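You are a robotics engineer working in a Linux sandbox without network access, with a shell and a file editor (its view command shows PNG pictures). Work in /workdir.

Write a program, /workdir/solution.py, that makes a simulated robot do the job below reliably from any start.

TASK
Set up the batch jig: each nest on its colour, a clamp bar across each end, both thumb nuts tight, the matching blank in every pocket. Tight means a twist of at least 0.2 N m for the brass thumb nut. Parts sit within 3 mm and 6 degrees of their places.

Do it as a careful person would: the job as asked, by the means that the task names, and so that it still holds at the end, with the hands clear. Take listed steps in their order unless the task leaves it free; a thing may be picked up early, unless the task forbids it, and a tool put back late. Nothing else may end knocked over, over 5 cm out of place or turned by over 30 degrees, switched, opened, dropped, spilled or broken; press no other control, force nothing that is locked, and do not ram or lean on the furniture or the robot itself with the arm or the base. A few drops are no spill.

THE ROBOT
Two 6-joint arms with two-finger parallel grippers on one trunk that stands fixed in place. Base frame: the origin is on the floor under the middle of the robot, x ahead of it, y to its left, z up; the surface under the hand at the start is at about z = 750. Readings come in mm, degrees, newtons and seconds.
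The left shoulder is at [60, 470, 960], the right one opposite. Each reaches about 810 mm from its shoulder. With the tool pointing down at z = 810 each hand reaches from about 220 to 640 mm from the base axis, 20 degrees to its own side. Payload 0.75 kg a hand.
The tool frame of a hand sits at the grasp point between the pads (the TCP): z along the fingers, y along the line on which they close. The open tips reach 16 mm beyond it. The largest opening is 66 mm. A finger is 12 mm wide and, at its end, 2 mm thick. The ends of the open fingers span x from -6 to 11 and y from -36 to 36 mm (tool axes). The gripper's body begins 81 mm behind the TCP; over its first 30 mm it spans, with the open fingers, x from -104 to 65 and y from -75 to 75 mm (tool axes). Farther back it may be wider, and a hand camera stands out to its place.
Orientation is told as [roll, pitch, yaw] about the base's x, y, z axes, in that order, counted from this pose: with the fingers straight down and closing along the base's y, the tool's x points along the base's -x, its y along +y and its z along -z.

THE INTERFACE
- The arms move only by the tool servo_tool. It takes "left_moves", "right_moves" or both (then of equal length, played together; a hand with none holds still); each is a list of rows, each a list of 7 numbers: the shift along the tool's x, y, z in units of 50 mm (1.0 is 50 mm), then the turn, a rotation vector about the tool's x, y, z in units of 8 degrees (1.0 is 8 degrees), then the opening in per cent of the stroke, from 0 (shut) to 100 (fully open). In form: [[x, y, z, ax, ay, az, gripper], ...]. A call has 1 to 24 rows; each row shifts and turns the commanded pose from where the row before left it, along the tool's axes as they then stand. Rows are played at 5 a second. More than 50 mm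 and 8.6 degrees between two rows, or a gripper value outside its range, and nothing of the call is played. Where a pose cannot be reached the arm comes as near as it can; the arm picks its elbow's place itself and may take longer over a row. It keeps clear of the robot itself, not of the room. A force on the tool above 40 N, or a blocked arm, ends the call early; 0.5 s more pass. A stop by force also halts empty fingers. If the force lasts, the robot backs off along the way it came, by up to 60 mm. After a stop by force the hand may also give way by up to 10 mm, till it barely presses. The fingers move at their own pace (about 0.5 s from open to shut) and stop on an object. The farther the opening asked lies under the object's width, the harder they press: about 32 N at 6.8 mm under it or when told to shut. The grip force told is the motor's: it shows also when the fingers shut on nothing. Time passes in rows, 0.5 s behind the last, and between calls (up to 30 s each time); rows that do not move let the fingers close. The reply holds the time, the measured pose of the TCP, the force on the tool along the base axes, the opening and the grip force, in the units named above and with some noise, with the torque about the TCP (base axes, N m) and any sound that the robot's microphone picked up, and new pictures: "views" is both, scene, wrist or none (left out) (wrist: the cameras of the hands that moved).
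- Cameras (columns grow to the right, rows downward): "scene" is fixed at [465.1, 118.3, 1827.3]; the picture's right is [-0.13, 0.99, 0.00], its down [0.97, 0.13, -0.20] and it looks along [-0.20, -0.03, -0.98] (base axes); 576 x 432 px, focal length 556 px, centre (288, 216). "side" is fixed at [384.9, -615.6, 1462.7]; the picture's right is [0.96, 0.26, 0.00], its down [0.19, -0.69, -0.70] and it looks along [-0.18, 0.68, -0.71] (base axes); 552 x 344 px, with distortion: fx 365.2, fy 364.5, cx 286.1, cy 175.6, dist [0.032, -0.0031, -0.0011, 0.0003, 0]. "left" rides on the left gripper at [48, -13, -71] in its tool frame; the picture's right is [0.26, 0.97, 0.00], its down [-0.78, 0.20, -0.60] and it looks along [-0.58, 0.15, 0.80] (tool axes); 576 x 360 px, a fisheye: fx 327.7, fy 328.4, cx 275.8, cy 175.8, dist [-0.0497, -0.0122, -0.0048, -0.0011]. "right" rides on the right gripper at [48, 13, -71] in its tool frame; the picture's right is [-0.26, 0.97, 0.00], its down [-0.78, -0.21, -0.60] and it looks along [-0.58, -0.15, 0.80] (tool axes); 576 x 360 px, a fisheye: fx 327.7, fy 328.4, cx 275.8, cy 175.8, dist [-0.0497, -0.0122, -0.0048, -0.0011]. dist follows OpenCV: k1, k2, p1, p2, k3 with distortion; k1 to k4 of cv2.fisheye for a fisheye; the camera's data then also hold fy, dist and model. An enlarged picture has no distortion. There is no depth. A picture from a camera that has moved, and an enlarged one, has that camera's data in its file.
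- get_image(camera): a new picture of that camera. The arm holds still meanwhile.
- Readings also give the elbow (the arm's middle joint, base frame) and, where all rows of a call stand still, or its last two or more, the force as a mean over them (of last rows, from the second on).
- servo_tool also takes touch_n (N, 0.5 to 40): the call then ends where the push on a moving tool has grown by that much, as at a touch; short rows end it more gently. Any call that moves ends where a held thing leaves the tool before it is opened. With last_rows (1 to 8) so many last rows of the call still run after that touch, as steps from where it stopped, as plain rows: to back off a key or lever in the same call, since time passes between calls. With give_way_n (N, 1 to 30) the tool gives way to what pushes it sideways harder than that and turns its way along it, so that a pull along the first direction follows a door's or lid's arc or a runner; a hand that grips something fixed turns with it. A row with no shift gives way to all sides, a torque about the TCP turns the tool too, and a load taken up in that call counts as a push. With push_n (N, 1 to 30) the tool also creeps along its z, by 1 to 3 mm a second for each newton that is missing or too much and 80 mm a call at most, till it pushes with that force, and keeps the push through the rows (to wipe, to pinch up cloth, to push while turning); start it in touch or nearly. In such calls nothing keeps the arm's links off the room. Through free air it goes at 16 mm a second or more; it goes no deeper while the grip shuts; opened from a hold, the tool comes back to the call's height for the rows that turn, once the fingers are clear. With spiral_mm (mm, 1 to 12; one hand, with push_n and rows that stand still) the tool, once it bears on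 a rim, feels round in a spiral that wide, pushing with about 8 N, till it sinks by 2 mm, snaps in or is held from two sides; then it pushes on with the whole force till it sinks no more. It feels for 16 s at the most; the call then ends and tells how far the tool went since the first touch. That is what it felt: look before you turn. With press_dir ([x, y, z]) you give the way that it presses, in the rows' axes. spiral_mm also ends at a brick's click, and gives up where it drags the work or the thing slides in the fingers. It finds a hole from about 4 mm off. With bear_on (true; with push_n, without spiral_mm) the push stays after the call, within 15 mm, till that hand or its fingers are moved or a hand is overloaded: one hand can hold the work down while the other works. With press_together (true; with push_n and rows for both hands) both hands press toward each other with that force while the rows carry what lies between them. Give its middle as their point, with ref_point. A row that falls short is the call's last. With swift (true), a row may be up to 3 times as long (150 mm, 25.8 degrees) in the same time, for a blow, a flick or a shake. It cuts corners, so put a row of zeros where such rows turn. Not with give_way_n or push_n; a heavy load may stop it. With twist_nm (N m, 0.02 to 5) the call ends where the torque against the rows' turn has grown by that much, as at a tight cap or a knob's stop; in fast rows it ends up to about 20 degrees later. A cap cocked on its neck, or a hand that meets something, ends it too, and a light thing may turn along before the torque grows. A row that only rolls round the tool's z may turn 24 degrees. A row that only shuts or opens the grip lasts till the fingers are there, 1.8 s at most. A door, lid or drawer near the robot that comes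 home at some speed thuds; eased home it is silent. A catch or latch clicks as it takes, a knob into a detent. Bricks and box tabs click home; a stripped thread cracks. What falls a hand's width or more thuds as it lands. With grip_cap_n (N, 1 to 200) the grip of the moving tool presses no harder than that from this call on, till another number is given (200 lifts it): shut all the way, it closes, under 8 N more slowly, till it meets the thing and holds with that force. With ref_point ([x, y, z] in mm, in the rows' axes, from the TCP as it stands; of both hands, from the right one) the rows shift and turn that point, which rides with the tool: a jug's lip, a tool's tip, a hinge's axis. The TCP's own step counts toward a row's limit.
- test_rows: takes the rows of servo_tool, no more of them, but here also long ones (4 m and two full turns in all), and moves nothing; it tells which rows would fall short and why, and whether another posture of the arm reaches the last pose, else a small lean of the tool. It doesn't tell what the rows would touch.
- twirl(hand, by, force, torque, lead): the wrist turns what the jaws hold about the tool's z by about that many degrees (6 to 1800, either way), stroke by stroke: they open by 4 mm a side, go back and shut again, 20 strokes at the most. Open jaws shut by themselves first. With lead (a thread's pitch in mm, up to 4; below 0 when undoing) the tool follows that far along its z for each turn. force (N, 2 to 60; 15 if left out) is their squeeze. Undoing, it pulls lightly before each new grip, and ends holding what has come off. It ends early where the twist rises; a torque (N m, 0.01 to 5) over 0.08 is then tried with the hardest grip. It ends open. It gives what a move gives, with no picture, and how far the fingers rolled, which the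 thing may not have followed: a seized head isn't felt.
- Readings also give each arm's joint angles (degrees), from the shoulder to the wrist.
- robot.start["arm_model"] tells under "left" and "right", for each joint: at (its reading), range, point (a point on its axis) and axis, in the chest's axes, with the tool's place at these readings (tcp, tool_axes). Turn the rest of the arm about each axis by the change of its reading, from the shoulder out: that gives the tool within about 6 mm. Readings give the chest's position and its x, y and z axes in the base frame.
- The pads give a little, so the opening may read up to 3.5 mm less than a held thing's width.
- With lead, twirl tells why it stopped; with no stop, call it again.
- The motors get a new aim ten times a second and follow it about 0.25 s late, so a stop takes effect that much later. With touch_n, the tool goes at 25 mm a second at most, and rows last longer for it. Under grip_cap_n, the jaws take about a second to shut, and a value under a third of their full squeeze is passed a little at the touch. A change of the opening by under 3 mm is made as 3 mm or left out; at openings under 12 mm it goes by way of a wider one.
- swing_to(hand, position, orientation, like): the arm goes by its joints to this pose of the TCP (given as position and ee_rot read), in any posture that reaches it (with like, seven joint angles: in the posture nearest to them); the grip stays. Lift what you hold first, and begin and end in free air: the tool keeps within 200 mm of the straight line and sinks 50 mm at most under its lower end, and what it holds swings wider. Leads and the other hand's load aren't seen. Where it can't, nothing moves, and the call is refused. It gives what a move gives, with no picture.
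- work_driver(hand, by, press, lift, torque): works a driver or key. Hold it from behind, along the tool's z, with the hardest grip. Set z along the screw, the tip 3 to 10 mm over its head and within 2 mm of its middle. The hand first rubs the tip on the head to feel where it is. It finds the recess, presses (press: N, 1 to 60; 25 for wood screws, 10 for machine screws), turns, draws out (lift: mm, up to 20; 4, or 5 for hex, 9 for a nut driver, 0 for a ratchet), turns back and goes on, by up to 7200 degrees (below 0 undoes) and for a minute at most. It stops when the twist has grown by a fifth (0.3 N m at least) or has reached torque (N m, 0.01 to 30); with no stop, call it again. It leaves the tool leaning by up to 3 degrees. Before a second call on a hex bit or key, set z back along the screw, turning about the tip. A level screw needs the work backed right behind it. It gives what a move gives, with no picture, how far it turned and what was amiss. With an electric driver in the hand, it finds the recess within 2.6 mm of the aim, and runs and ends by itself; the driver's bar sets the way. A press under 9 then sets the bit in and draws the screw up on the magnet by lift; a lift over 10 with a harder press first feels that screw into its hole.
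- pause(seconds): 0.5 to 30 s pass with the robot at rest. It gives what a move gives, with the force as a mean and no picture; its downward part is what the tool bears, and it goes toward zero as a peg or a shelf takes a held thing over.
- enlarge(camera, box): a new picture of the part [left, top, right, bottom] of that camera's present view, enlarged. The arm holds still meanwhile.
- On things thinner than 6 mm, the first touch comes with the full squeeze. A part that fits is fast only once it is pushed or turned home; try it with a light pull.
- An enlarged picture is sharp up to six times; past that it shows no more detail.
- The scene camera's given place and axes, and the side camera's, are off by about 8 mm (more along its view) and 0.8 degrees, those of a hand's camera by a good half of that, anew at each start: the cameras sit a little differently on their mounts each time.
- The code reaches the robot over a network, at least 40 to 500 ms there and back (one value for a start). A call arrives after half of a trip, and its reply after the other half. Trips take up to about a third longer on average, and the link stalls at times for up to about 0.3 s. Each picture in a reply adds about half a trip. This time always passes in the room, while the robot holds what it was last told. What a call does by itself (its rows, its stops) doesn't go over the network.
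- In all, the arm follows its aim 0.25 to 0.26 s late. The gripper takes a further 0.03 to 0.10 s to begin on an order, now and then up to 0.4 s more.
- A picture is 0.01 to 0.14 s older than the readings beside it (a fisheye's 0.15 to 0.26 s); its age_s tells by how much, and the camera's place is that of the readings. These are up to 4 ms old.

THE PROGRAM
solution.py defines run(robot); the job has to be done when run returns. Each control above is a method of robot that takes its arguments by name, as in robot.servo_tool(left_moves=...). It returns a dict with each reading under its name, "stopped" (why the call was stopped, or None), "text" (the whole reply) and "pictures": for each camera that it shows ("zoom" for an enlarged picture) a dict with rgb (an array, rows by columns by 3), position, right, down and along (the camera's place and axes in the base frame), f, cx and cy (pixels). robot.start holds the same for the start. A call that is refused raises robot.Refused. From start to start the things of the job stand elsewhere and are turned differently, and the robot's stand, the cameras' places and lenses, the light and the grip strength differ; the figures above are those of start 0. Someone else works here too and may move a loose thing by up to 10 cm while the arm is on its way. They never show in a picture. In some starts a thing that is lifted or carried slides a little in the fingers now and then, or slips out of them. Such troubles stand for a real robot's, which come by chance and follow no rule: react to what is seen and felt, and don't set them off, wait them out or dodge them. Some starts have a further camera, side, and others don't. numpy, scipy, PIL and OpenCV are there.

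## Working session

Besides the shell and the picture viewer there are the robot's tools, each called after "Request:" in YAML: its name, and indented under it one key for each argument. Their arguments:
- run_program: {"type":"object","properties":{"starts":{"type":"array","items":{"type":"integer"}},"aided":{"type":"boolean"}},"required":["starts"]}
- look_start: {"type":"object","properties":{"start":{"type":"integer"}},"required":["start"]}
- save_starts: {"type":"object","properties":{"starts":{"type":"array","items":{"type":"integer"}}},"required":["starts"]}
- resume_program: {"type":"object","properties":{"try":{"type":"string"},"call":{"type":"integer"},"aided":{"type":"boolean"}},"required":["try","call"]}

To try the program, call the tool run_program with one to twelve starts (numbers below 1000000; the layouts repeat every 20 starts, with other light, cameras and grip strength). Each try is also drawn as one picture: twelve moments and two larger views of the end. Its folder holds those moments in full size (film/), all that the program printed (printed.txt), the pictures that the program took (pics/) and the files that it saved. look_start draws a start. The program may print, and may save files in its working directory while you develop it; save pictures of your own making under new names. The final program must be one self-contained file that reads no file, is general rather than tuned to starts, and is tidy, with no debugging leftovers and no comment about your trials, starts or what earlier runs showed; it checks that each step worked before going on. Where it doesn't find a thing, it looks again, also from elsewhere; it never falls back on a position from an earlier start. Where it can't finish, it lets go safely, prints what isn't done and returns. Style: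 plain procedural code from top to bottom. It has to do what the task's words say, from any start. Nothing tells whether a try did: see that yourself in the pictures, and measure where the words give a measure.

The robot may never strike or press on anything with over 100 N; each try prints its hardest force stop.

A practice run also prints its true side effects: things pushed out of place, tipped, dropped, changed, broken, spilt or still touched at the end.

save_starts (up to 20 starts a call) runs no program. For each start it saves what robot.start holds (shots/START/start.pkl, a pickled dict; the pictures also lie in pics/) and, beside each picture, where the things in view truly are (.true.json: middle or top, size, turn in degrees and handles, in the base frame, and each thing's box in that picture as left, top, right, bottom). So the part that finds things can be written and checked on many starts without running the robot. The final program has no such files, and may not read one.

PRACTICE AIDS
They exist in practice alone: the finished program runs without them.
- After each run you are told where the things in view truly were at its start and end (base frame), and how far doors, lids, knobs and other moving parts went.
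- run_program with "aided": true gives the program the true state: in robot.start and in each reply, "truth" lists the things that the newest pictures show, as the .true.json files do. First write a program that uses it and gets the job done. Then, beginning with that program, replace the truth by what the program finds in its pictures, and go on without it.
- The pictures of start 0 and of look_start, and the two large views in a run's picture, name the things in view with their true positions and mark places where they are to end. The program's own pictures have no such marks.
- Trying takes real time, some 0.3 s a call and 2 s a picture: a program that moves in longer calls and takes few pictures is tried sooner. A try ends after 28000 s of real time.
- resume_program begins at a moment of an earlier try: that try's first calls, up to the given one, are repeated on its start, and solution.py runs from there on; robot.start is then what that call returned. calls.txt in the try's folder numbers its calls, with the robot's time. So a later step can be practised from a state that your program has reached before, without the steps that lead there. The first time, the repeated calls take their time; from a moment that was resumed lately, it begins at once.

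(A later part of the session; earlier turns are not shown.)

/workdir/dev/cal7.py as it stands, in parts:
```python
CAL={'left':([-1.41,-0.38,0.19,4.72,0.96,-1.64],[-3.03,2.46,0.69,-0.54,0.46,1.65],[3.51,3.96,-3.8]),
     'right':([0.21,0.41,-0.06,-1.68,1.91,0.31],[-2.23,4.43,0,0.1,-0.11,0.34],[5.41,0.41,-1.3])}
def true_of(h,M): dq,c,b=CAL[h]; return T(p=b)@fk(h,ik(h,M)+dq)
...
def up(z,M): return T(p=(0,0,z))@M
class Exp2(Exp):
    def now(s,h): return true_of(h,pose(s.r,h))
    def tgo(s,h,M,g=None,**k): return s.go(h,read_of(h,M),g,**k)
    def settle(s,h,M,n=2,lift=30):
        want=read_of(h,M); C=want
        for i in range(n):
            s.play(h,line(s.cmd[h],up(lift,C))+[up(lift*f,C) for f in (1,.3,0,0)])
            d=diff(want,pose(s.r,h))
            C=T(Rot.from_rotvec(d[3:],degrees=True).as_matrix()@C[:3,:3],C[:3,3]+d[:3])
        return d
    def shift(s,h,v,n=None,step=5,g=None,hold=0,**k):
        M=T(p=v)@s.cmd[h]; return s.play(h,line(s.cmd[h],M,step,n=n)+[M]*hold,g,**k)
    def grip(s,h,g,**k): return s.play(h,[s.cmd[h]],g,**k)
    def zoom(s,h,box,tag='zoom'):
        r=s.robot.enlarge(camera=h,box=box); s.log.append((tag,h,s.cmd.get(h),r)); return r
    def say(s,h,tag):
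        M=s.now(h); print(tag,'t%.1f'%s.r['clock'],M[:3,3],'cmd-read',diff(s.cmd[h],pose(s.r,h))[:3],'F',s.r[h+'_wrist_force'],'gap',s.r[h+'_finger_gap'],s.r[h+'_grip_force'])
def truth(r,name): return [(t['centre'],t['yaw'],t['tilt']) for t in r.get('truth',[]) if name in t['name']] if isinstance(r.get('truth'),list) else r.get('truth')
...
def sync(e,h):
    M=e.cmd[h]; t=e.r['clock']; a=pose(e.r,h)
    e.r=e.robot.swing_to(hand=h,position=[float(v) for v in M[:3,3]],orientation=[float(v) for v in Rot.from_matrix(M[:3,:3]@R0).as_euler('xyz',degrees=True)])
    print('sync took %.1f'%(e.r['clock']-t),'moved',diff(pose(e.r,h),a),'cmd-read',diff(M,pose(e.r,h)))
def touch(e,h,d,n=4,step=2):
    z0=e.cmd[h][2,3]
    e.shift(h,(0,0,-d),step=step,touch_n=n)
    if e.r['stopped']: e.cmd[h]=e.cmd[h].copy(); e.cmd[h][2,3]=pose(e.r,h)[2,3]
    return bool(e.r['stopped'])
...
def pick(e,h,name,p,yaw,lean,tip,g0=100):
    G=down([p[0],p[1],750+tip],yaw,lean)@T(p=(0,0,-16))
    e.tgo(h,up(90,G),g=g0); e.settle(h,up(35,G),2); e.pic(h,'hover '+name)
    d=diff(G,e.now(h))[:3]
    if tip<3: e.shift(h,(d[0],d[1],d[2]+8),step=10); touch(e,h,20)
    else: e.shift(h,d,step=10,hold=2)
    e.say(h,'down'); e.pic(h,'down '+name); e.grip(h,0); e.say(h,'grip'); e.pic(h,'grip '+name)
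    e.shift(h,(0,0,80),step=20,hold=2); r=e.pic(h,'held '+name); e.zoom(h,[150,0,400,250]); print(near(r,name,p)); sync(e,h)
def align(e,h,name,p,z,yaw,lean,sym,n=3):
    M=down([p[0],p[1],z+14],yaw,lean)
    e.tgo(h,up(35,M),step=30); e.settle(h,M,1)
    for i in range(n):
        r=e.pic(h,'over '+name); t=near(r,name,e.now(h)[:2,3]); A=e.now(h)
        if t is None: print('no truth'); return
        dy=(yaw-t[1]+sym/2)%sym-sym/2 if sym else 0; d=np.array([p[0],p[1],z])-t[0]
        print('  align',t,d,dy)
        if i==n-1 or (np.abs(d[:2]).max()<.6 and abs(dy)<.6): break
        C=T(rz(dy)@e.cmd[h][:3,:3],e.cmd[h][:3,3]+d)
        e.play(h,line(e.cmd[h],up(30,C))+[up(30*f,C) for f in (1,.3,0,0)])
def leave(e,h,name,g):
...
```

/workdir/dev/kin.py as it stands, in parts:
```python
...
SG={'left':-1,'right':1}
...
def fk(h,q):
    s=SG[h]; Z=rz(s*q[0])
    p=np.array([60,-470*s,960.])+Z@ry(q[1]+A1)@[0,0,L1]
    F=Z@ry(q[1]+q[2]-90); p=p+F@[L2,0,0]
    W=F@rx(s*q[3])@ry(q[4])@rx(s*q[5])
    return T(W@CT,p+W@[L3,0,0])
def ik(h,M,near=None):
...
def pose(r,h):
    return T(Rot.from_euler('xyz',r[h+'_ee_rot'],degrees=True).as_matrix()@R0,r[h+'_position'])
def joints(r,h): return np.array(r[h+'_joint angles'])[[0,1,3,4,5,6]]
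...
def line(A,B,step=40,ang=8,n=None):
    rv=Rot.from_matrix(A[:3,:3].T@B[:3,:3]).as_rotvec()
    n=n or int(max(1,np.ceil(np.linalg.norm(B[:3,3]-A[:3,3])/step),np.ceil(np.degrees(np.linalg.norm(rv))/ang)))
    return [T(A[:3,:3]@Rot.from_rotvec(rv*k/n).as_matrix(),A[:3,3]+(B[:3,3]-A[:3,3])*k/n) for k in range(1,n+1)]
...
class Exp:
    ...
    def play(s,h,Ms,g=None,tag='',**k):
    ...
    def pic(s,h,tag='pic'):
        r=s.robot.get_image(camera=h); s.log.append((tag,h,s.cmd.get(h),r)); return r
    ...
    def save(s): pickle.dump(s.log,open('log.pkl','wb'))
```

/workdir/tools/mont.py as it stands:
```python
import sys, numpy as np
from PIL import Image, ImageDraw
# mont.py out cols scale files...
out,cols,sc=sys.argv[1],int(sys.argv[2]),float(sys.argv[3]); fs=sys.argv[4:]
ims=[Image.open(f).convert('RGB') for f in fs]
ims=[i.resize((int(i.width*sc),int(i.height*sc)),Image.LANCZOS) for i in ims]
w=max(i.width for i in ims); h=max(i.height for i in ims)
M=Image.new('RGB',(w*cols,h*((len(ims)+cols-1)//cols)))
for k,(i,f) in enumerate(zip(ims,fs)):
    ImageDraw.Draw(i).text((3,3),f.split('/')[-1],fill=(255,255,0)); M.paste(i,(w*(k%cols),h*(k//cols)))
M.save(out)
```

View /workdir/view/a.png

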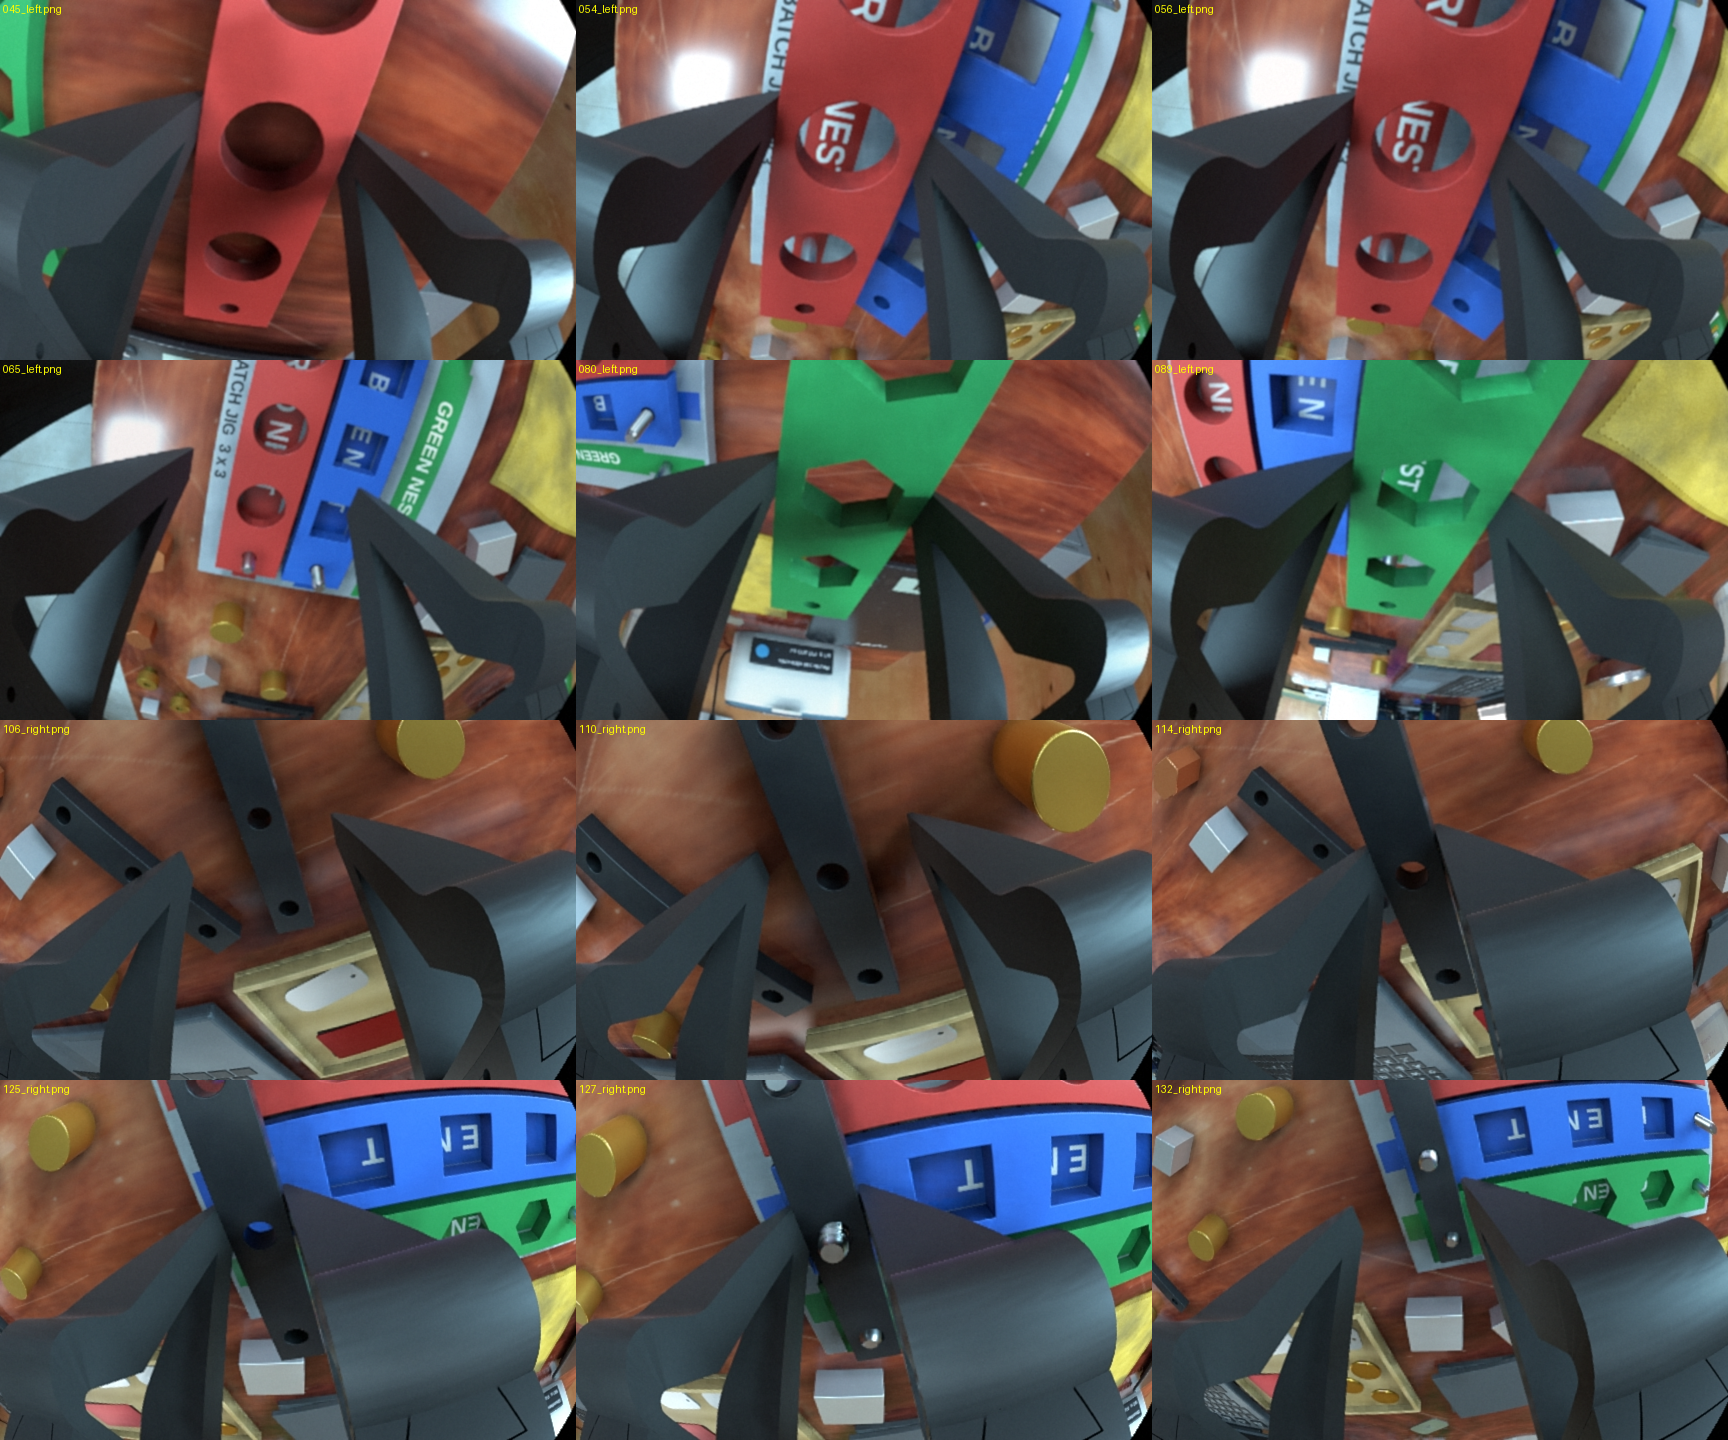

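```bash
cd /workdir && cat dev/e3.py; cat tools/an5.py | head -30; ls runs/006_start20; head -60 runs/006_start20/printed.txt | cut -c1-160; sed -n 1,30p runs/007_start20/printed.txt | cut -c1-200
```

```text
def run(robot):
    e=Exp(robot)
    e.go('right',down([250,-400,1000]))
    h='left'
    for p in ([430,200,860],[450,120,830],[450,120,860]):
        e.go(h,down(p),tag='go')
        for k in range(30): e.pic(h,'hold'); time.sleep(.2)
    q0=ik(h,e.cmd[h])
    for j in (4,2,0):
        st=[.07,.1,.1,.1,.1,.1][j]
        for k in list(range(1,16))+list(range(14,-1,-1)):
            q=q0.copy(); q[j]+=k*st
            e.play(h,[fk(h,q)],tag='hyst%d'%j); e.pic(h,'hp%d'%j)
    e.save()
import sys; sys.path.insert(0,'/workdir/dev')
from vis0 import *
from scipy.optimize import least_squares
np.set_printoptions(precision=2,suppress=True,linewidth=200)
exec(open('tools/an4.py').read().split('for f in sys')[0].split('linewidth=200)')[1])
def ex(x): return T(Rot.from_rotvec(np.radians(x[3:6])).as_matrix(),x[:3])
for f in sys.argv[1:]:
    D=pickle.load(open(f+'/fits.pkl','rb'))
    for h in SG:
        S=[d for d in D if d['h']==h and d['n']>150 and d['s']<.3]
        X=[inv(d['read'])@d['C'] for d in S]
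        A=np.vstack([np.c_[d['read'][:3,:3],np.eye(3)] for d in S]); b=np.hstack([d['C'][:3,3]-d['read'][:3,3] for d in S]); x=np.linalg.lstsq(A,b,rcond=None)[0]
        print(f,h,'he',x[:3],'bias',x[3:],'res',(A@x-b).reshape(-1,3).std(0))
        HE=T(Rot.from_matrix([x[:3,:3] for x in X]).mean().as_matrix(),x[:3]); B=T(p=-x[3:])
        Q=[ik(h,d['C']@inv(HE)) for d in S]; G=[grav(h,q) for q in Q]
        Sh=T(p=(60,-470*SG[h],960))
        def res(x,mode):
            out=[]
            for d,q,g in zip(S,Q,G):
                dq=x[:6]+(x[12:18]*g if mode&1 else 0)
                C=Sh@ex(np.r_[x[18:21],x[21:24]*(mode>>1&1)])@inv(Sh)@fk(h,q+dq)@ex(x[6:12])@HE
                M=d['M'].copy()
                if mode&4: M[:3,3]+=M[:3,2]*12; M[:3,3]*=1+x[24]/100; M[:3,3]-=M[:3,2]*12
                Ct=d['JW']@inv(M)
                A=C@inv(HE);B=Ct@inv(HE)
                out.append(np.r_[A[:3,3]-B[:3,3],3*Rot.from_matrix(A[:3,:3]@B[:3,:3].T).as_rotvec(degrees=True)])
            return np.array(out)
        for mode in (0,1,2,4,7):
            r=least_squares(lambda x:np.r_[res(x,mode).ravel(),x*.02],np.zeros(25),loss='soft_l1'); R=res(r.x,mode)
            print('  mode',mode,'rms',np.sqrt((R**2).mean(0))/[1,1,1,3,3,3],'dq',r.x[:6],'cam',r.x[6:12],'base',r.x[18:24],'sag',r.x[13:17],'sc',r.x[24].round(2))
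calls.txt
film
film.png
log.pkl
pics
printed.txt
solution.py
zero rows
[ 3.3  0.3  4.1 -0.2 -0.6 -0. ] [-0.18 -0.29 -0.36 -0.22  0.05 -0.09]
[ 3.1  0.4  3.8 -0.2 -0.5 -0. ] [-0.2  -0.26 -0.36 -0.15  0.09 -0.14]
[ 3.   0.4  3.7 -0.2 -0.5 -0. ] [-0.2  -0.26 -0.33 -0.15  0.07 -0.13]
[ 3.   0.3  3.6 -0.2 -0.5 -0. ] [-0.19 -0.24 -0.34 -0.15  0.06 -0.12]
[ 2.9  0.4  3.4 -0.2 -0.5 -0. ] [-0.19 -0.25 -0.29 -0.15  0.01 -0.12]
[ 2.8  0.4  3.2 -0.2 -0.4 -0. ] [-0.21 -0.2  -0.34 -0.08  0.09 -0.17]
vertical (1, 0.3, 0, 0)
[ 3.55 -1.78  4.34 -0.01 -0.52 -0.11] [ 0.04  0.04 -1.   -0.33  0.54  0.09] then down [-0.7  0.8  0.5  0.   0.   0. ]
[ 4.17 -1.62  5.03 -0.34 -0.52  0.1 ] [-0.13 -0.06 -0.97 -0.04  0.42 -0.02] then down [-0.1  0.3 -0.7  0.1  0.1  0. ]
[ 3.67 -1.13  4.98 -0.08 -0.46 -0.24] [-0.06 -0.05 -0.98 -0.24  0.61 -0.19] then down [-0.2  0.5 -0.2  0.1  0.1 -0. ]
[ 3.7  -0.79  4.69 -0.12 -0.57 -0.15] [-0.09 -0.14 -0.76 -0.27  0.36 -0.11] then down [-0.6  0.7  0.2 -0.   0.1  0. ]
[ 4.04  0.47  5.01 -0.28 -0.49 -0.15] [-0.31 -0.25 -0.63 -0.07  0.32 -0.43] then down [ 0.2 -0.4 -0.5 -0.1 -0.1 -0. ]
[ 3.45  0.34  4.56 -0.12 -0.33  0.19] [-0.24 -0.16 -0.7  -0.1   0.52 -0.01] then down [ 0.4 -0.2  0.9 -0.  -0.1 -0. ]
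[ 3.16 -0.86  5.46  0.04 -0.77  0.18] [ 0.06 -0.31 -0.63 -0.55  0.34  0.49] then down [ 0.3 -0.3 -0.3  0.   0.   0. ]
[ 4.02 -0.65  5.13 -0.19 -0.63 -0.12] [-0.13 -0.19 -0.75 -0.24  0.33 -0.15] then down [ 0.4 -0.5 -0.6 -0.   0.1  0. ]
 std [0.32 0.76 0.33 0.12 0.12 0.16]
vertical (1, 0.6, 0.3, 0.15, 0.05, 0, 0)
[ 2.56 -2.73  5.25 -0.14 -0.47 -0.06] [ 0.15 -0.1  -0.94 -0.19  0.58  0.18] then down [-0.1  0.4 -0.5 -0.  -0.1 -0. ]
[ 4.16 -0.3   5.8  -0.3  -0.73 -0.05] [-0.19 -0.36 -0.6  -0.21  0.19 -0.15] then down [ 0.3  0.1 -0.3  0.1  0.1  0. ]
[ 4.18 -0.79  5.44  0.02 -0.6  -0.27] [-0.07 -0.1  -0.99 -0.41  0.62 -0.16] then down [-0.5  0.6  0.6  0.   0.   0. ]
[ 1.6  -2.47  6.54 -0.1  -0.93 -0.23] [ 0.33 -0.59 -0.37 -0.53  0.14  0.34] then down [ 0.6 -0.4 -1.   0.   0.   0. ]
[ 1.94 -3.02  5.5  -0.22 -0.72 -0.2 ] [ 0.26 -0.33 -0.59 -0.28  0.21  0.19] then down [-0.1  0.  -1.   0.   0.   0. ]
[ 2.2  -2.44  5.67 -0.2  -0.43  0.01] [ 0.12 -0.21 -0.84 -0.11  0.59  0.18] then down [ 0.8 -0.3 -0.2  0.  -0.1 -0. ]
[ 3.94 -0.94  6.26 -0.43 -0.61 -0.23] [-0.19 -0.35 -0.71 -0.02  0.31 -0.41] then down [ 0.2 -0.2 -0.4  0.1  0.   0. ]
[ 2.59 -3.17  5.94 -0.16 -0.68 -0.06] [ 0.24 -0.22 -0.88 -0.3   0.46  0.31] then down [-0.6  0.3 -0.3 -0.1 -0.   0. ]
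 std [0.98 1.05 0.41 0.13 0.15 0.1 ]
joint (1, 0.3, 0, 0)
[ 1.1  -3.39  7.34 -0.02 -0.58  0.07] [ 0.39 -0.42 -0.83 -0.36  0.77  0.61] then down [ 0.1  0.  -0.3 -0.  -0.1 -0. ]
[ 0.89 -3.19  6.34 -0.14 -0.54 -0.23] [ 0.34 -0.42 -0.62 -0.24  0.52  0.21] then down [ 0.7 -0.5 -0.1  0.   0.   0. ]
```

```bash
cd /workdir && cat > tools/an7.py <<'EOF'
import sys; sys.path.insert(0,'/workdir/dev')
from kin import *
np.set_printoptions(precision=2,suppress=True,linewidth=220,floatmode='fixed',sign=' ')
L=pickle.load(open('runs/006_start20/log.pkl','rb'))
h='left'; M0=None
for tag,_,cmd,r in L:
    if tag in('hyst2','hyst0'):
        if M0 is None: M0=pose(r,h); q0=ik(h,cmd)
        print(tag,'%.2f'%(ik(h,cmd)-q0)[int(tag[-1])],'ik',ik(h,pose(r,h))-q0,'jr',joints(r,h)-q0,'p',pose(r,h)[:3,3]-M0[:3,3])
EOF
python3 tools/an7.py
```

```text
hyst2 0.00 ik [-0.01  0.89 -0.78 -0.21  0.92 -0.06] jr [-0.01  0.80 -0.74 -0.20  0.84 -0.11] p [ 0.00  0.00  0.00]
hyst2 0.10 ik [-0.03  0.84 -0.66 -0.20  0.56 -0.08] jr [-0.01  0.80 -0.74 -0.20  0.64 -0.11] p [ 0.60 -0.40 -0.20]
hyst2 0.20 ik [-0.03  0.81 -0.61 -0.20  0.53 -0.08] jr [-0.01  0.80 -0.64 -0.20  0.64 -0.11] p [ 0.50 -0.30 -0.20]
hyst2 0.30 ik [-0.03  0.82 -0.60 -0.20  0.52 -0.08] jr [-0.01  0.80 -0.64 -0.20  0.64 -0.11] p [ 0.50 -0.30 -0.30]
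hyst2 0.40 ik [-0.01  0.80 -0.55 -0.26  0.27 -0.04] jr [-0.01  0.80 -0.64 -0.20  0.34 -0.11] p [ 1.00 -0.70 -0.40]
hyst2 0.50 ik [-0.03  0.85 -0.48 -0.19  0.23 -0.07] jr [-0.01  0.80 -0.44 -0.20  0.24 -0.11] p [ 0.70 -0.60 -1.20]
hyst2 0.60 ik [-0.03  0.83 -0.20 -0.20  0.11 -0.07] jr [-0.01  0.80 -0.14 -0.20  0.04 -0.11] p [ 0.00  0.10 -2.40]
hyst2 0.70 ik [-0.03  0.83 -0.07 -0.24  0.68 -0.07] jr [-0.01  0.80 -0.04 -0.20  0.64 -0.11] p [-1.90  2.00 -3.00]
hyst2 0.80 ik [-0.03  0.83 -0.07 -0.24  0.68 -0.07] jr [-0.01  0.80 -0.04 -0.20  0.74 -0.11] p [-1.90  2.00 -3.00]
hyst2 0.90 ik [-0.04  0.78  0.09 -0.22  0.28 -0.08] jr [-0.01  0.80  0.06 -0.20  0.34 -0.11] p [-1.40  1.60 -3.40]
hyst2 1.00 ik [-0.04  0.76  0.16 -0.22  0.24 -0.08] jr [-0.01  0.80  0.06 -0.20  0.34 -0.11] p [-1.50  1.70 -3.50]
hyst2 1.10 ik [-0.04  0.76  0.36 -0.22  0.04 -0.07] jr [-0.01  0.80  0.36 -0.20  0.14 -0.11] p [-1.80  1.90 -4.50]
hyst2 1.20 ik [-0.04  0.72  0.96 -0.16 -0.31 -0.09] jr [-0.01  0.80  0.86 -0.20 -0.16 -0.11] p [-3.30  3.00 -7.10]
hyst2 1.30 ik [-0.05  0.72  0.96 -0.17 -0.17 -0.10] jr [-0.01  0.70  0.86 -0.20 -0.06 -0.11] p [-3.60  3.40 -7.10]
hyst2 1.40 ik [-0.05  0.69  1.02 -0.17 -0.19 -0.10] jr [-0.01  0.70  0.96 -0.20 -0.06 -0.11] p [-3.70  3.50 -7.10]
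hyst2 1.30 ik [-0.01  0.73  0.96 -0.25 -0.10 -0.04] jr [-0.01  0.70  0.96 -0.20 -0.06 -0.11] p [-3.80  3.50 -7.10]
hyst2 1.20 ik [-0.03  0.70  0.99 -0.18 -0.03 -0.09] jr [-0.01  0.70  0.96 -0.20  0.04 -0.11] p [-4.10  3.70 -7.00]
hyst2 1.10 ik [-0.03  0.71  0.96 -0.19  0.14 -0.09] jr [-0.01  0.70  0.96 -0.20  0.14 -0.11] p [-4.40  4.00 -6.90]
hyst2 1.00 ik [-0.00  0.68  0.96 -0.26  0.22 -0.04] jr [-0.01  0.70  0.96 -0.20  0.34 -0.11] p [-4.60  4.20 -6.70]
hyst2 0.90 ik [-0.02  0.68  0.67 -0.26  0.52 -0.06] jr [-0.01  0.70  0.56 -0.20  0.64 -0.11] p [-4.10  4.00 -5.20]
hyst2 0.80 ik [-0.04  0.71  0.30 -0.19  0.79 -0.10] jr [-0.01  0.70  0.26 -0.20  0.84 -0.11] p [-3.50  3.30 -3.70]
hyst2 0.70 ik [-0.08  0.73 -0.07 -0.18  0.99 -0.14] jr [-0.01  0.70 -0.04 -0.20  0.94 -0.11] p [-2.40  2.80 -2.10]
hyst2 0.60 ik [-0.06  0.69 -0.00 -0.24  0.76 -0.09] jr [-0.01  0.70 -0.04 -0.20  0.84 -0.11] p [-2.00  2.40 -2.00]
hyst2 0.50 ik [-0.07  0.70  0.02 -0.16  0.66 -0.13] jr [-0.01  0.70 -0.04 -0.20  0.74 -0.11] p [-1.90  2.20 -2.20]
hyst2 0.40 ik [-0.07  0.73 -0.03 -0.16  0.69 -0.13] jr [-0.01  0.70 -0.04 -0.20  0.74 -0.11] p [-1.80  2.10 -2.20]
hyst2 0.30 ik [-0.05  0.69  0.00 -0.23  0.61 -0.08] jr [-0.01  0.70 -0.14 -0.20  0.74 -0.11] p [-1.70  2.00 -2.10]
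hyst2 0.20 ik [-0.04  0.80 -0.22 -0.22  0.58 -0.07] jr [-0.01  0.70 -0.14 -0.20  0.54 -0.11] p [-1.00  1.20 -2.00]
hyst2 0.10 ik [-0.03  0.74 -0.10 -0.27  0.02 -0.05] jr [-0.01  0.70 -0.14 -0.20  0.04 -0.11] p [ 0.10  0.30 -2.10]
hyst2 0.00 ik [-0.05  0.73 -0.09 -0.20  0.10 -0.10] jr [-0.01  0.70 -0.14 -0.20  0.14 -0.11] p [-0.10  0.50 -2.00]
hyst2 -0.10 ik [-0.05  0.73 -0.13 -0.21  0.28 -0.09] jr [-0.01  0.70 -0.14 -0.20  0.34 -0.11] p [-0.40  0.80 -1.80]
hyst0 0.07 ik [-0.05  0.66 -0.12 -0.21  0.34 -0.09] jr [-0.01  0.70 -0.24 -0.20  0.44 -0.11] p [-0.50  0.90 -1.20]
hyst0 0.14 ik [-0.04  0.67 -0.19 -0.21  0.39 -0.08] jr [-0.01  0.70 -0.24 -0.20  0.44 -0.11] p [-0.50  0.70 -1.00]
hyst0 0.21 ik [-0.02  0.69 -0.27 -0.28  0.52 -0.04] jr [-0.01  0.70 -0.24 -0.20  0.54 -0.11] p [-0.50  0.80 -0.80]
hyst0 0.28 ik [-0.06  0.67 -0.24 -0.21  0.45 -0.10] jr [-0.01  0.70 -0.34 -0.20  0.54 -0.11] p [-0.30  0.80 -0.70]
hyst0 0.35 ik [-0.06  0.68 -0.31 -0.21  0.51 -0.10] jr [-0.01  0.70 -0.34 -0.20  0.54 -0.11] p [-0.20  0.70 -0.50]
hyst0 0.42 ik [-0.05  0.72 -0.40 -0.21  0.56 -0.09] jr [-0.01  0.70 -0.34 -0.20  0.54 -0.11] p [-0.10  0.50 -0.40]
hyst0 0.49 ik [ 0.10  0.70 -0.38 -0.21  0.56 -0.04] jr [ 0.09  0.70 -0.34 -0.20  0.54 -0.11] p [-1.10 -0.50 -0.30]
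hyst0 0.56 ik [ 0.20  0.68 -0.37 -0.21  0.58 -0.05] jr [ 0.19  0.70 -0.44 -0.20  0.64 -0.11] p [-1.70 -1.10 -0.10]
hyst0 0.63 ik [ 0.25  0.66 -0.36 -0.27  0.51  0.03] jr [ 0.19  0.70 -0.44 -0.20  0.64 -0.11] p [-1.70 -1.40  0.00]
hyst0 0.70 ik [ 0.34  0.70 -0.48 -0.20  0.66 -0.00] jr [ 0.29  0.70 -0.54 -0.20  0.74 -0.11] p [-2.40 -2.20  0.20]
hyst0 0.77 ik [ 0.34  0.72 -0.55 -0.20  0.71 -0.00] jr [ 0.39  0.70 -0.54 -0.20  0.74 -0.11] p [-2.30 -2.30  0.40]
hyst0 0.84 ik [ 0.48  0.67 -0.53 -0.28  0.66 -0.04] jr [ 0.49  0.70 -0.54 -0.20  0.74 -0.11] p [-2.90 -3.20  0.70]
hyst0 0.91 ik [ 0.61  0.71 -0.59 -0.28  0.68 -0.01] jr [ 0.59  0.70 -0.64 -0.20  0.74 -0.11] p [-3.60 -4.20  0.60]
hyst0 0.98 ik [ 0.60  0.69 -0.56 -0.20  0.61 -0.04] jr [ 0.59  0.70 -0.64 -0.20  0.74 -0.11] p [-3.60 -4.40  0.70]
hyst0 1.05 ik [ 0.73  0.71 -0.63 -0.20  0.67 -0.01] jr [ 0.69  0.70 -0.64 -0.20  0.74 -0.11] p [-4.30 -5.40  0.90]
hyst0 0.98 ik [ 0.73  0.73 -0.70 -0.20  0.71 -0.01] jr [ 0.79  0.70 -0.74 -0.20  0.74 -0.11] p [-4.20 -5.50  1.00]
hyst0 0.91 ik [ 0.74  0.69 -0.65 -0.19  0.55 -0.00] jr [ 0.79  0.70 -0.74 -0.20  0.64 -0.11] p [-4.00 -5.80  1.10]
hyst0 0.84 ik [ 0.77  0.72 -0.72 -0.26  0.52  0.04] jr [ 0.79  0.70 -0.74 -0.20  0.54 -0.11] p [-3.70 -6.10  1.20]
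hyst0 0.77 ik [ 0.78  0.70 -0.69 -0.26  0.51 -0.05] jr [ 0.79  0.70 -0.64 -0.20  0.54 -0.11] p [-3.80 -6.10  1.20]
hyst0 0.70 ik [ 0.77  0.67 -0.63 -0.27  0.62 -0.05] jr [ 0.79  0.70 -0.74 -0.20  0.74 -0.11] p [-4.20 -5.60  1.20]
hyst0 0.63 ik [ 0.77  0.69 -0.71 -0.27  0.68 -0.05] jr [ 0.79  0.70 -0.74 -0.20  0.74 -0.11] p [-4.10 -5.70  1.40]
hyst0 0.56 ik [ 0.76  0.70 -0.74 -0.25  0.43 -0.07] jr [ 0.79  0.70 -0.74 -0.20  0.44 -0.11] p [-3.30 -6.40  1.50]
hyst0 0.49 ik [ 0.75  0.69 -0.72 -0.25  0.41  0.03] jr [ 0.69  0.70 -0.74 -0.20  0.44 -0.11] p [-3.30 -6.30  1.50]
hyst0 0.42 ik [ 0.68  0.72 -0.74 -0.25  0.40 -0.04] jr [ 0.69  0.70 -0.74 -0.20  0.44 -0.11] p [-2.80 -5.90  1.30]
hyst0 0.35 ik [ 0.61  0.71 -0.73 -0.25  0.40 -0.01] jr [ 0.59  0.70 -0.74 -0.20  0.44 -0.11] p [-2.40 -5.40  1.30]
hyst0 0.28 ik [ 0.60  0.73 -0.75 -0.25  0.41 -0.02] jr [ 0.59  0.70 -0.74 -0.20  0.44 -0.11] p [-2.30 -5.40  1.30]
hyst0 0.21 ik [ 0.45  0.70 -0.74 -0.25  0.42  0.02] jr [ 0.49  0.70 -0.74 -0.20  0.44 -0.11] p [-1.40 -4.30  1.50]
hyst0 0.14 ik [ 0.43  0.70 -0.74 -0.25  0.43  0.01] jr [ 0.39  0.70 -0.74 -0.20  0.44 -0.11] p [-1.30 -4.20  1.50]
hyst0 0.07 ik [ 0.29  0.69 -0.75 -0.25  0.44 -0.04] jr [ 0.29  0.70 -0.74 -0.20  0.44 -0.11] p [-0.40 -3.20  1.60]
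hyst0 -0.00 ik [ 0.27  0.69 -0.75 -0.25  0.44 -0.05] jr [ 0.29  0.70 -0.74 -0.20  0.44 -0.11] p [-0.30 -3.10  1.60]
```

```bash
cd /workdir && sed -i 's/\[3.51,3.96,-3.8\]/[3.51,3.96,-1.0]/; s/\[5.41,0.41,-1.3\]/[5.41,0.41,2.3]/' dev/cal7.py && python3 - <<'EOF'
s=open('/workdir/dev/cal7.py').read()
s=s.replace("s.play(h,line(s.cmd[h],up(lift,C))+[up(lift*f,C) for f in (1,.3,0,0)])","s.play(h,line(s.cmd[h],detour(h,C,lift,1))+[detour(h,C,lift,f) for f in (1,.3,0,0)])")
s=s.replace("e.play(h,line(e.cmd[h],up(30,C))+[up(30*f,C) for f in (1,.3,0,0)])","e.play(h,line(e.cmd[h],detour(h,C,30,1))+[detour(h,C,30,f) for f in (1,.3,0,0)])")
s=s.replace("class Exp2","def detour(h,C,lift,f): return fk(h,ik(h,up(lift*f,C))+np.array([1.,0,0,1,0,1])*min(1,1.5*f))\nclass Exp2")
s+='''
def txt(r): 
    t=r['text']; return t[t.find('chest axes'):].split('\\n',1)[-1]
def restart(e):
    for h in SG: e.cmd[h]=pose(e.r,h)
'''
open('/workdir/dev/cal7.py','w').write(s)
EOF
cat > dev/e7.py <<'EOF'
def run(robot):
    e=Exp2(robot); h='right'
    try:
        sync(e,h)
        pick(e,h,'nut',(314,-258),0,0,10,75)
        align(e,h,'nut',(440,-44),810,0,0,0)
        touch(e,h,25,4); e.say(h,'lowered'); r=e.pic(h,'lowered'); print(truth(r,'nut')); e.zoom(h,[150,0,400,250])
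        e.shift(h,(0,0,0),n=3,push_n=6,spiral_mm=3); print(txt(e.r)); e.say(h,'spiral'); r=e.pic(h,'spiral'); print(truth(r,'nut'))
        for k in range(3):
            e.r=robot.twirl(hand=h,by=1440,force=15,torque=.35,lead=1.25); print(txt(e.r)); e.say(h,'twirl'); r=e.pic(h,'twirl'); print(truth(r,'nut'),[k for k in e.r if k[:4] not in('left','righ')],e.r['right_joint angles'])
            if 'twist' in txt(e.r) and 'rose' in txt(e.r): break
    finally: e.save()
EOF
cat dev/kin.py dev/cal7.py dev/e7.py > solution.py
```

```text
(no output)
```

Request:
resume_program:
  try: "runs/009_start7"
  call: 110
  aided: true

```text
start 7: the program ran to its end; ended at 397 s after 31 calls; force stops 0; side effects: jig nest blue is still touched; jig bar0 is still touched; picture: runs/010_start7/film.png
truly, at the start (base frame, mm): jig plate middle [440.0, 40.0, 771.0], turned -90.0 degrees; red nest middle [419.0, 315.0, 755.0], turned 4.0 degrees; brass seal middle [391.0, -125.0, 762.0], turned 21.0 degrees; brass seal middle [513.0, -435.0, 762.0], turned -25.0 degrees; brass seal middle [452.0, -219.0, 762.0], turned -88.0 degrees; blue nest middle [387.0, 390.0, 755.0], turned 5.0 degrees; aluminium cube middle [421.0, -405.0, 762.0], turned -172.0 degrees; aluminium cube middle [309.0, -355.0, 762.0], turned 6.0 degrees; aluminium cube middle [377.0, -213.0, 762.0], turned 43.0 degrees; green nest middle [423.0, 217.0, 755.0], turned 1.0 degrees; copper hexagon middle [314.0, -164.0, 762.0], turned -22.0 degrees; copper hexagon middle [327.0, -63.0, 762.0], turned -151.0 degrees; copper hexagon middle [367.0, -408.0, 762.0], turned 76.0 degrees; clamp bar middle [461.0, -286.0, 755.0], turned -9.0 degrees; clamp bar middle [460.0, -349.0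, 755.0], turned 18.0 degrees; brass thumb nut middle [314.0, -258.0, 760.0], turned -172.0 degrees
truly, at the end (base frame, mm): jig plate middle [432.0, 34.0, 771.0], turned -79.0 degrees; red nest middle [388.0, 25.0, 769.0], turned -79.0 degrees; brass seal middle [391.0, -125.0, 762.0], turned 21.0 degrees; brass seal middle [513.0, -435.0, 762.0], turned -25.0 degrees; brass seal middle [452.0, -219.0, 762.0], turned -88.0 degrees; blue nest middle [432.0, 34.0, 769.0], turned -79.0 degrees; aluminium cube middle [421.0, -405.0, 762.0], turned -172.0 degrees; aluminium cube middle [309.0, -355.0, 762.0], turned 6.0 degrees; aluminium cube middle [377.0, -213.0, 762.0], turned 43.0 degrees; green nest middle [476.0, 42.0, 769.0], turned -79.0 degrees; copper hexagon middle [314.0, -164.0, 762.0], turned -22.0 degrees; copper hexagon middle [327.0, -63.0, 762.0], turned -151.0 degrees; copper hexagon middle [367.0, -408.0, 762.0], turned 76.0 degrees; clamp bar middle [449.0, -49.0, 779.0], turned 11.0 degrees; clamp bar middle [460.0, -349.0, 755.0], turned 18.0 degrees; brass thumb nut middle [448.0, -49.0, 800.0], turned 137.0 degrees
sync took 1.0 moved [-0.9 -0.9 -5.9 -0.4  0.4  0. ] cmd-read [ 0.9  0.9  5.9  0.4 -0.4 -0. ]
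down t159.6 [ 312.7 -260.1  777. ] cmd-read [ 1.9 -0.2  2.4] F [-0.1, 2.1, 1.1] gap 49.2 0.1
grip t161.3 [ 312.  -260.4  776.7] cmd-read [2.6 0.1 2.7] F [-1.3, 2.2, 5.5] gap 24.6 28.2
([309.0, -266.0, 834.0], -171.0, 2)
sync took 1.9 moved [ 1.   0.4  0.3  0.2 -0.2 -0. ] cmd-read [ 6.7  4.5  9.   1.2 -1.3 -0.1]
  align ([434.0, -42.0, 803.0], -170.0, 1) [ 6. -2.  7.] 0
  align ([444.0, -48.0, 807.0], -170.0, 1) [-4.  4.  3.] 0
  align ([437.0, -43.0, 809.0], -170.0, 1) [ 3. -1.  1.] 0
STOP  stopped in row 7 (right hand): the force on the tool changed by as much as was asked
lowered t177.4 [437.  -43.1 818.7] cmd-read [5.  1.1 0. ] F [-0.8, -0.2, 0.9] gap 24.6 28.9
[([438.0, -42.0, 803.0], -170.0, 1)]
chest axes: [[1.0, 0.0, -0.0001], [0.0, 1.0, -0.0002], [0.0001, 0.0002, 1.0]]
spiral t195.9 [437.6 -45.8 815.6] cmd-read [4.3 3.9 2.9] F [8.1, 12.2, 4.0] gap 24.3 29.4
[([440.0, -44.0, 802.0], -167.0, 0)]
fingers rolled: 258.0
strokes: 4
twirl t259.8 [440.6 -41.6 810.8] cmd-read [ 1.3 -0.4  7.8] F [1.1, -0.4, 0.6] gap 65.7 0.1
[([440.0, -44.0, 801.0], -61.0, 0)] ['stopped', 'text', 'clock', 'chest position', 'chest axes', 'fingers rolled', 'strokes', 'truth', 'pictures'] [48.6, 53.8, 0.0, 51.0, 1.4, 72.5, 146.2]
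fingers rolled: 182.0
strokes: 4
twirl t332.2 [445.3 -46.1 795.8] cmd-read [-3.7  4.1 22.8] F [1.9, 1.1, 0.8] gap 65.7 0.1
[([440.0, -44.0, 800.0], 126.0, 0)] ['stopped', 'text', 'clock', 'chest position', 'chest axes', 'fingers rolled', 'strokes', 'truth', 'pictures'] [47.6, 55.9, 0.0, 50.0, 2.6, 72.3, 175.9]
fingers rolled: 2.0
strokes: 2
stopped: the grip shut on nothing
twirl t396.7 [451.4 -52.9 790. ] cmd-read [-10.   10.9  28.6] F [3.2, 2.8, 1.2] gap 36.0 13.1
[([448.0, -49.0, 800.0], 137.0, 0)] ['stopped', 'text', 'clock', 'chest position', 'chest axes', 'fingers rolled', 'strokes', 'truth', 'pictures'] [46.3, 57.1, 0.0, 48.7, 3.7, 73.4, 175.4]
```

```bash
cd /workdir && python3 - <<'EOF'
import pickle
L=pickle.load(open('runs/010_start7/log.pkl','rb'))
for tag,h,c,r in L:
    if tag=='' and 'text' in r and r['clock']>190: print(r['text'][:1800])
EOF
tail -12 runs/010_start7/calls.txt; ls runs/010_start7 runs/010_start7/pics; cd runs/010_start7/pics;  python3 /workdir/tools/mont.py /workdir/view/a.png 3 1 $(ls *_right.png *_zoom.png| sort | tail -12)
```

```text
clock: 195.9
left_position: [296.8, 398.0, 993.9]
left_ee_rot: [0.2, 0.6, -0.5]
left_wrist_force: [0.7, 0.2, 0.3]
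left_mean force: [0.08, -0.06, -0.04]
left_moment: [-0.01, 0.03, 0.03]
left_finger_gap: 50.1
left_grip_force: 0.1
left_joint angles: [16.9, -19.1, 0.0, 122.5, 0.0, 77.3, 16.4]
left_elbow: [20.0, 481.9, 1263.0]
right_position: [434.5, -38.4, 817.4]
right_ee_rot: [3.5, -1.0, 0.4]
right_wrist_force: [8.1, 12.2, 4.0]
right_mean force: [0.93, 1.21, 6.56]
right_moment: [-0.14, 0.0, -0.26]
right_finger_gap: 24.3
right_grip_force: 29.4
right_joint angles: [48.5, 51.5, 0.0, 54.6, 1.7, 70.6, 47.5]
right_elbow: [239.9, -266.1, 1100.1]
right joints allow a turn about the tool's z of: [120.0, -220.0]
the right tool went since the first touch: [-0.3, -3.2, -2.9]
chest position: [-0.0, 0.1, 960.0]
chest axes: [[1.0, 0.0, -0.0001], [0.0, 1.0, -0.0002], [0.0001, 0.0002, 1.0]]
130 175.1 s get_image
131 177.4 s servo_tool
132 177.7 s get_image
133 178.2 s enlarge
134 195.9 s servo_tool
135 196.2 s get_image
136 259.8 s twirl
137 260.2 s get_image
138 332.2 s twirl
139 332.5 s get_image
140 396.7 s twirl
141 396.9 s get_image
runs/010_start7:
calls.txt
film
film.png
log.pkl
pics
printed.txt
solution.py

runs/010_start7/pics:
140_right.json
140_right.png
142_right.json
142_right.png
144_right.json
144_right.png
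147_right.json
147_right.png
148_zoom.json
148_zoom.png
152_right.json
152_right.png
154_right.json
154_right.png
157_right.json
157_right.png
159_right.json
159_right.png
160_zoom.json
160_zoom.png
163_right.json
163_right.png
166_right.json
166_right.png
169_right.json
169_right.png
172_right.json
172_right.png
```

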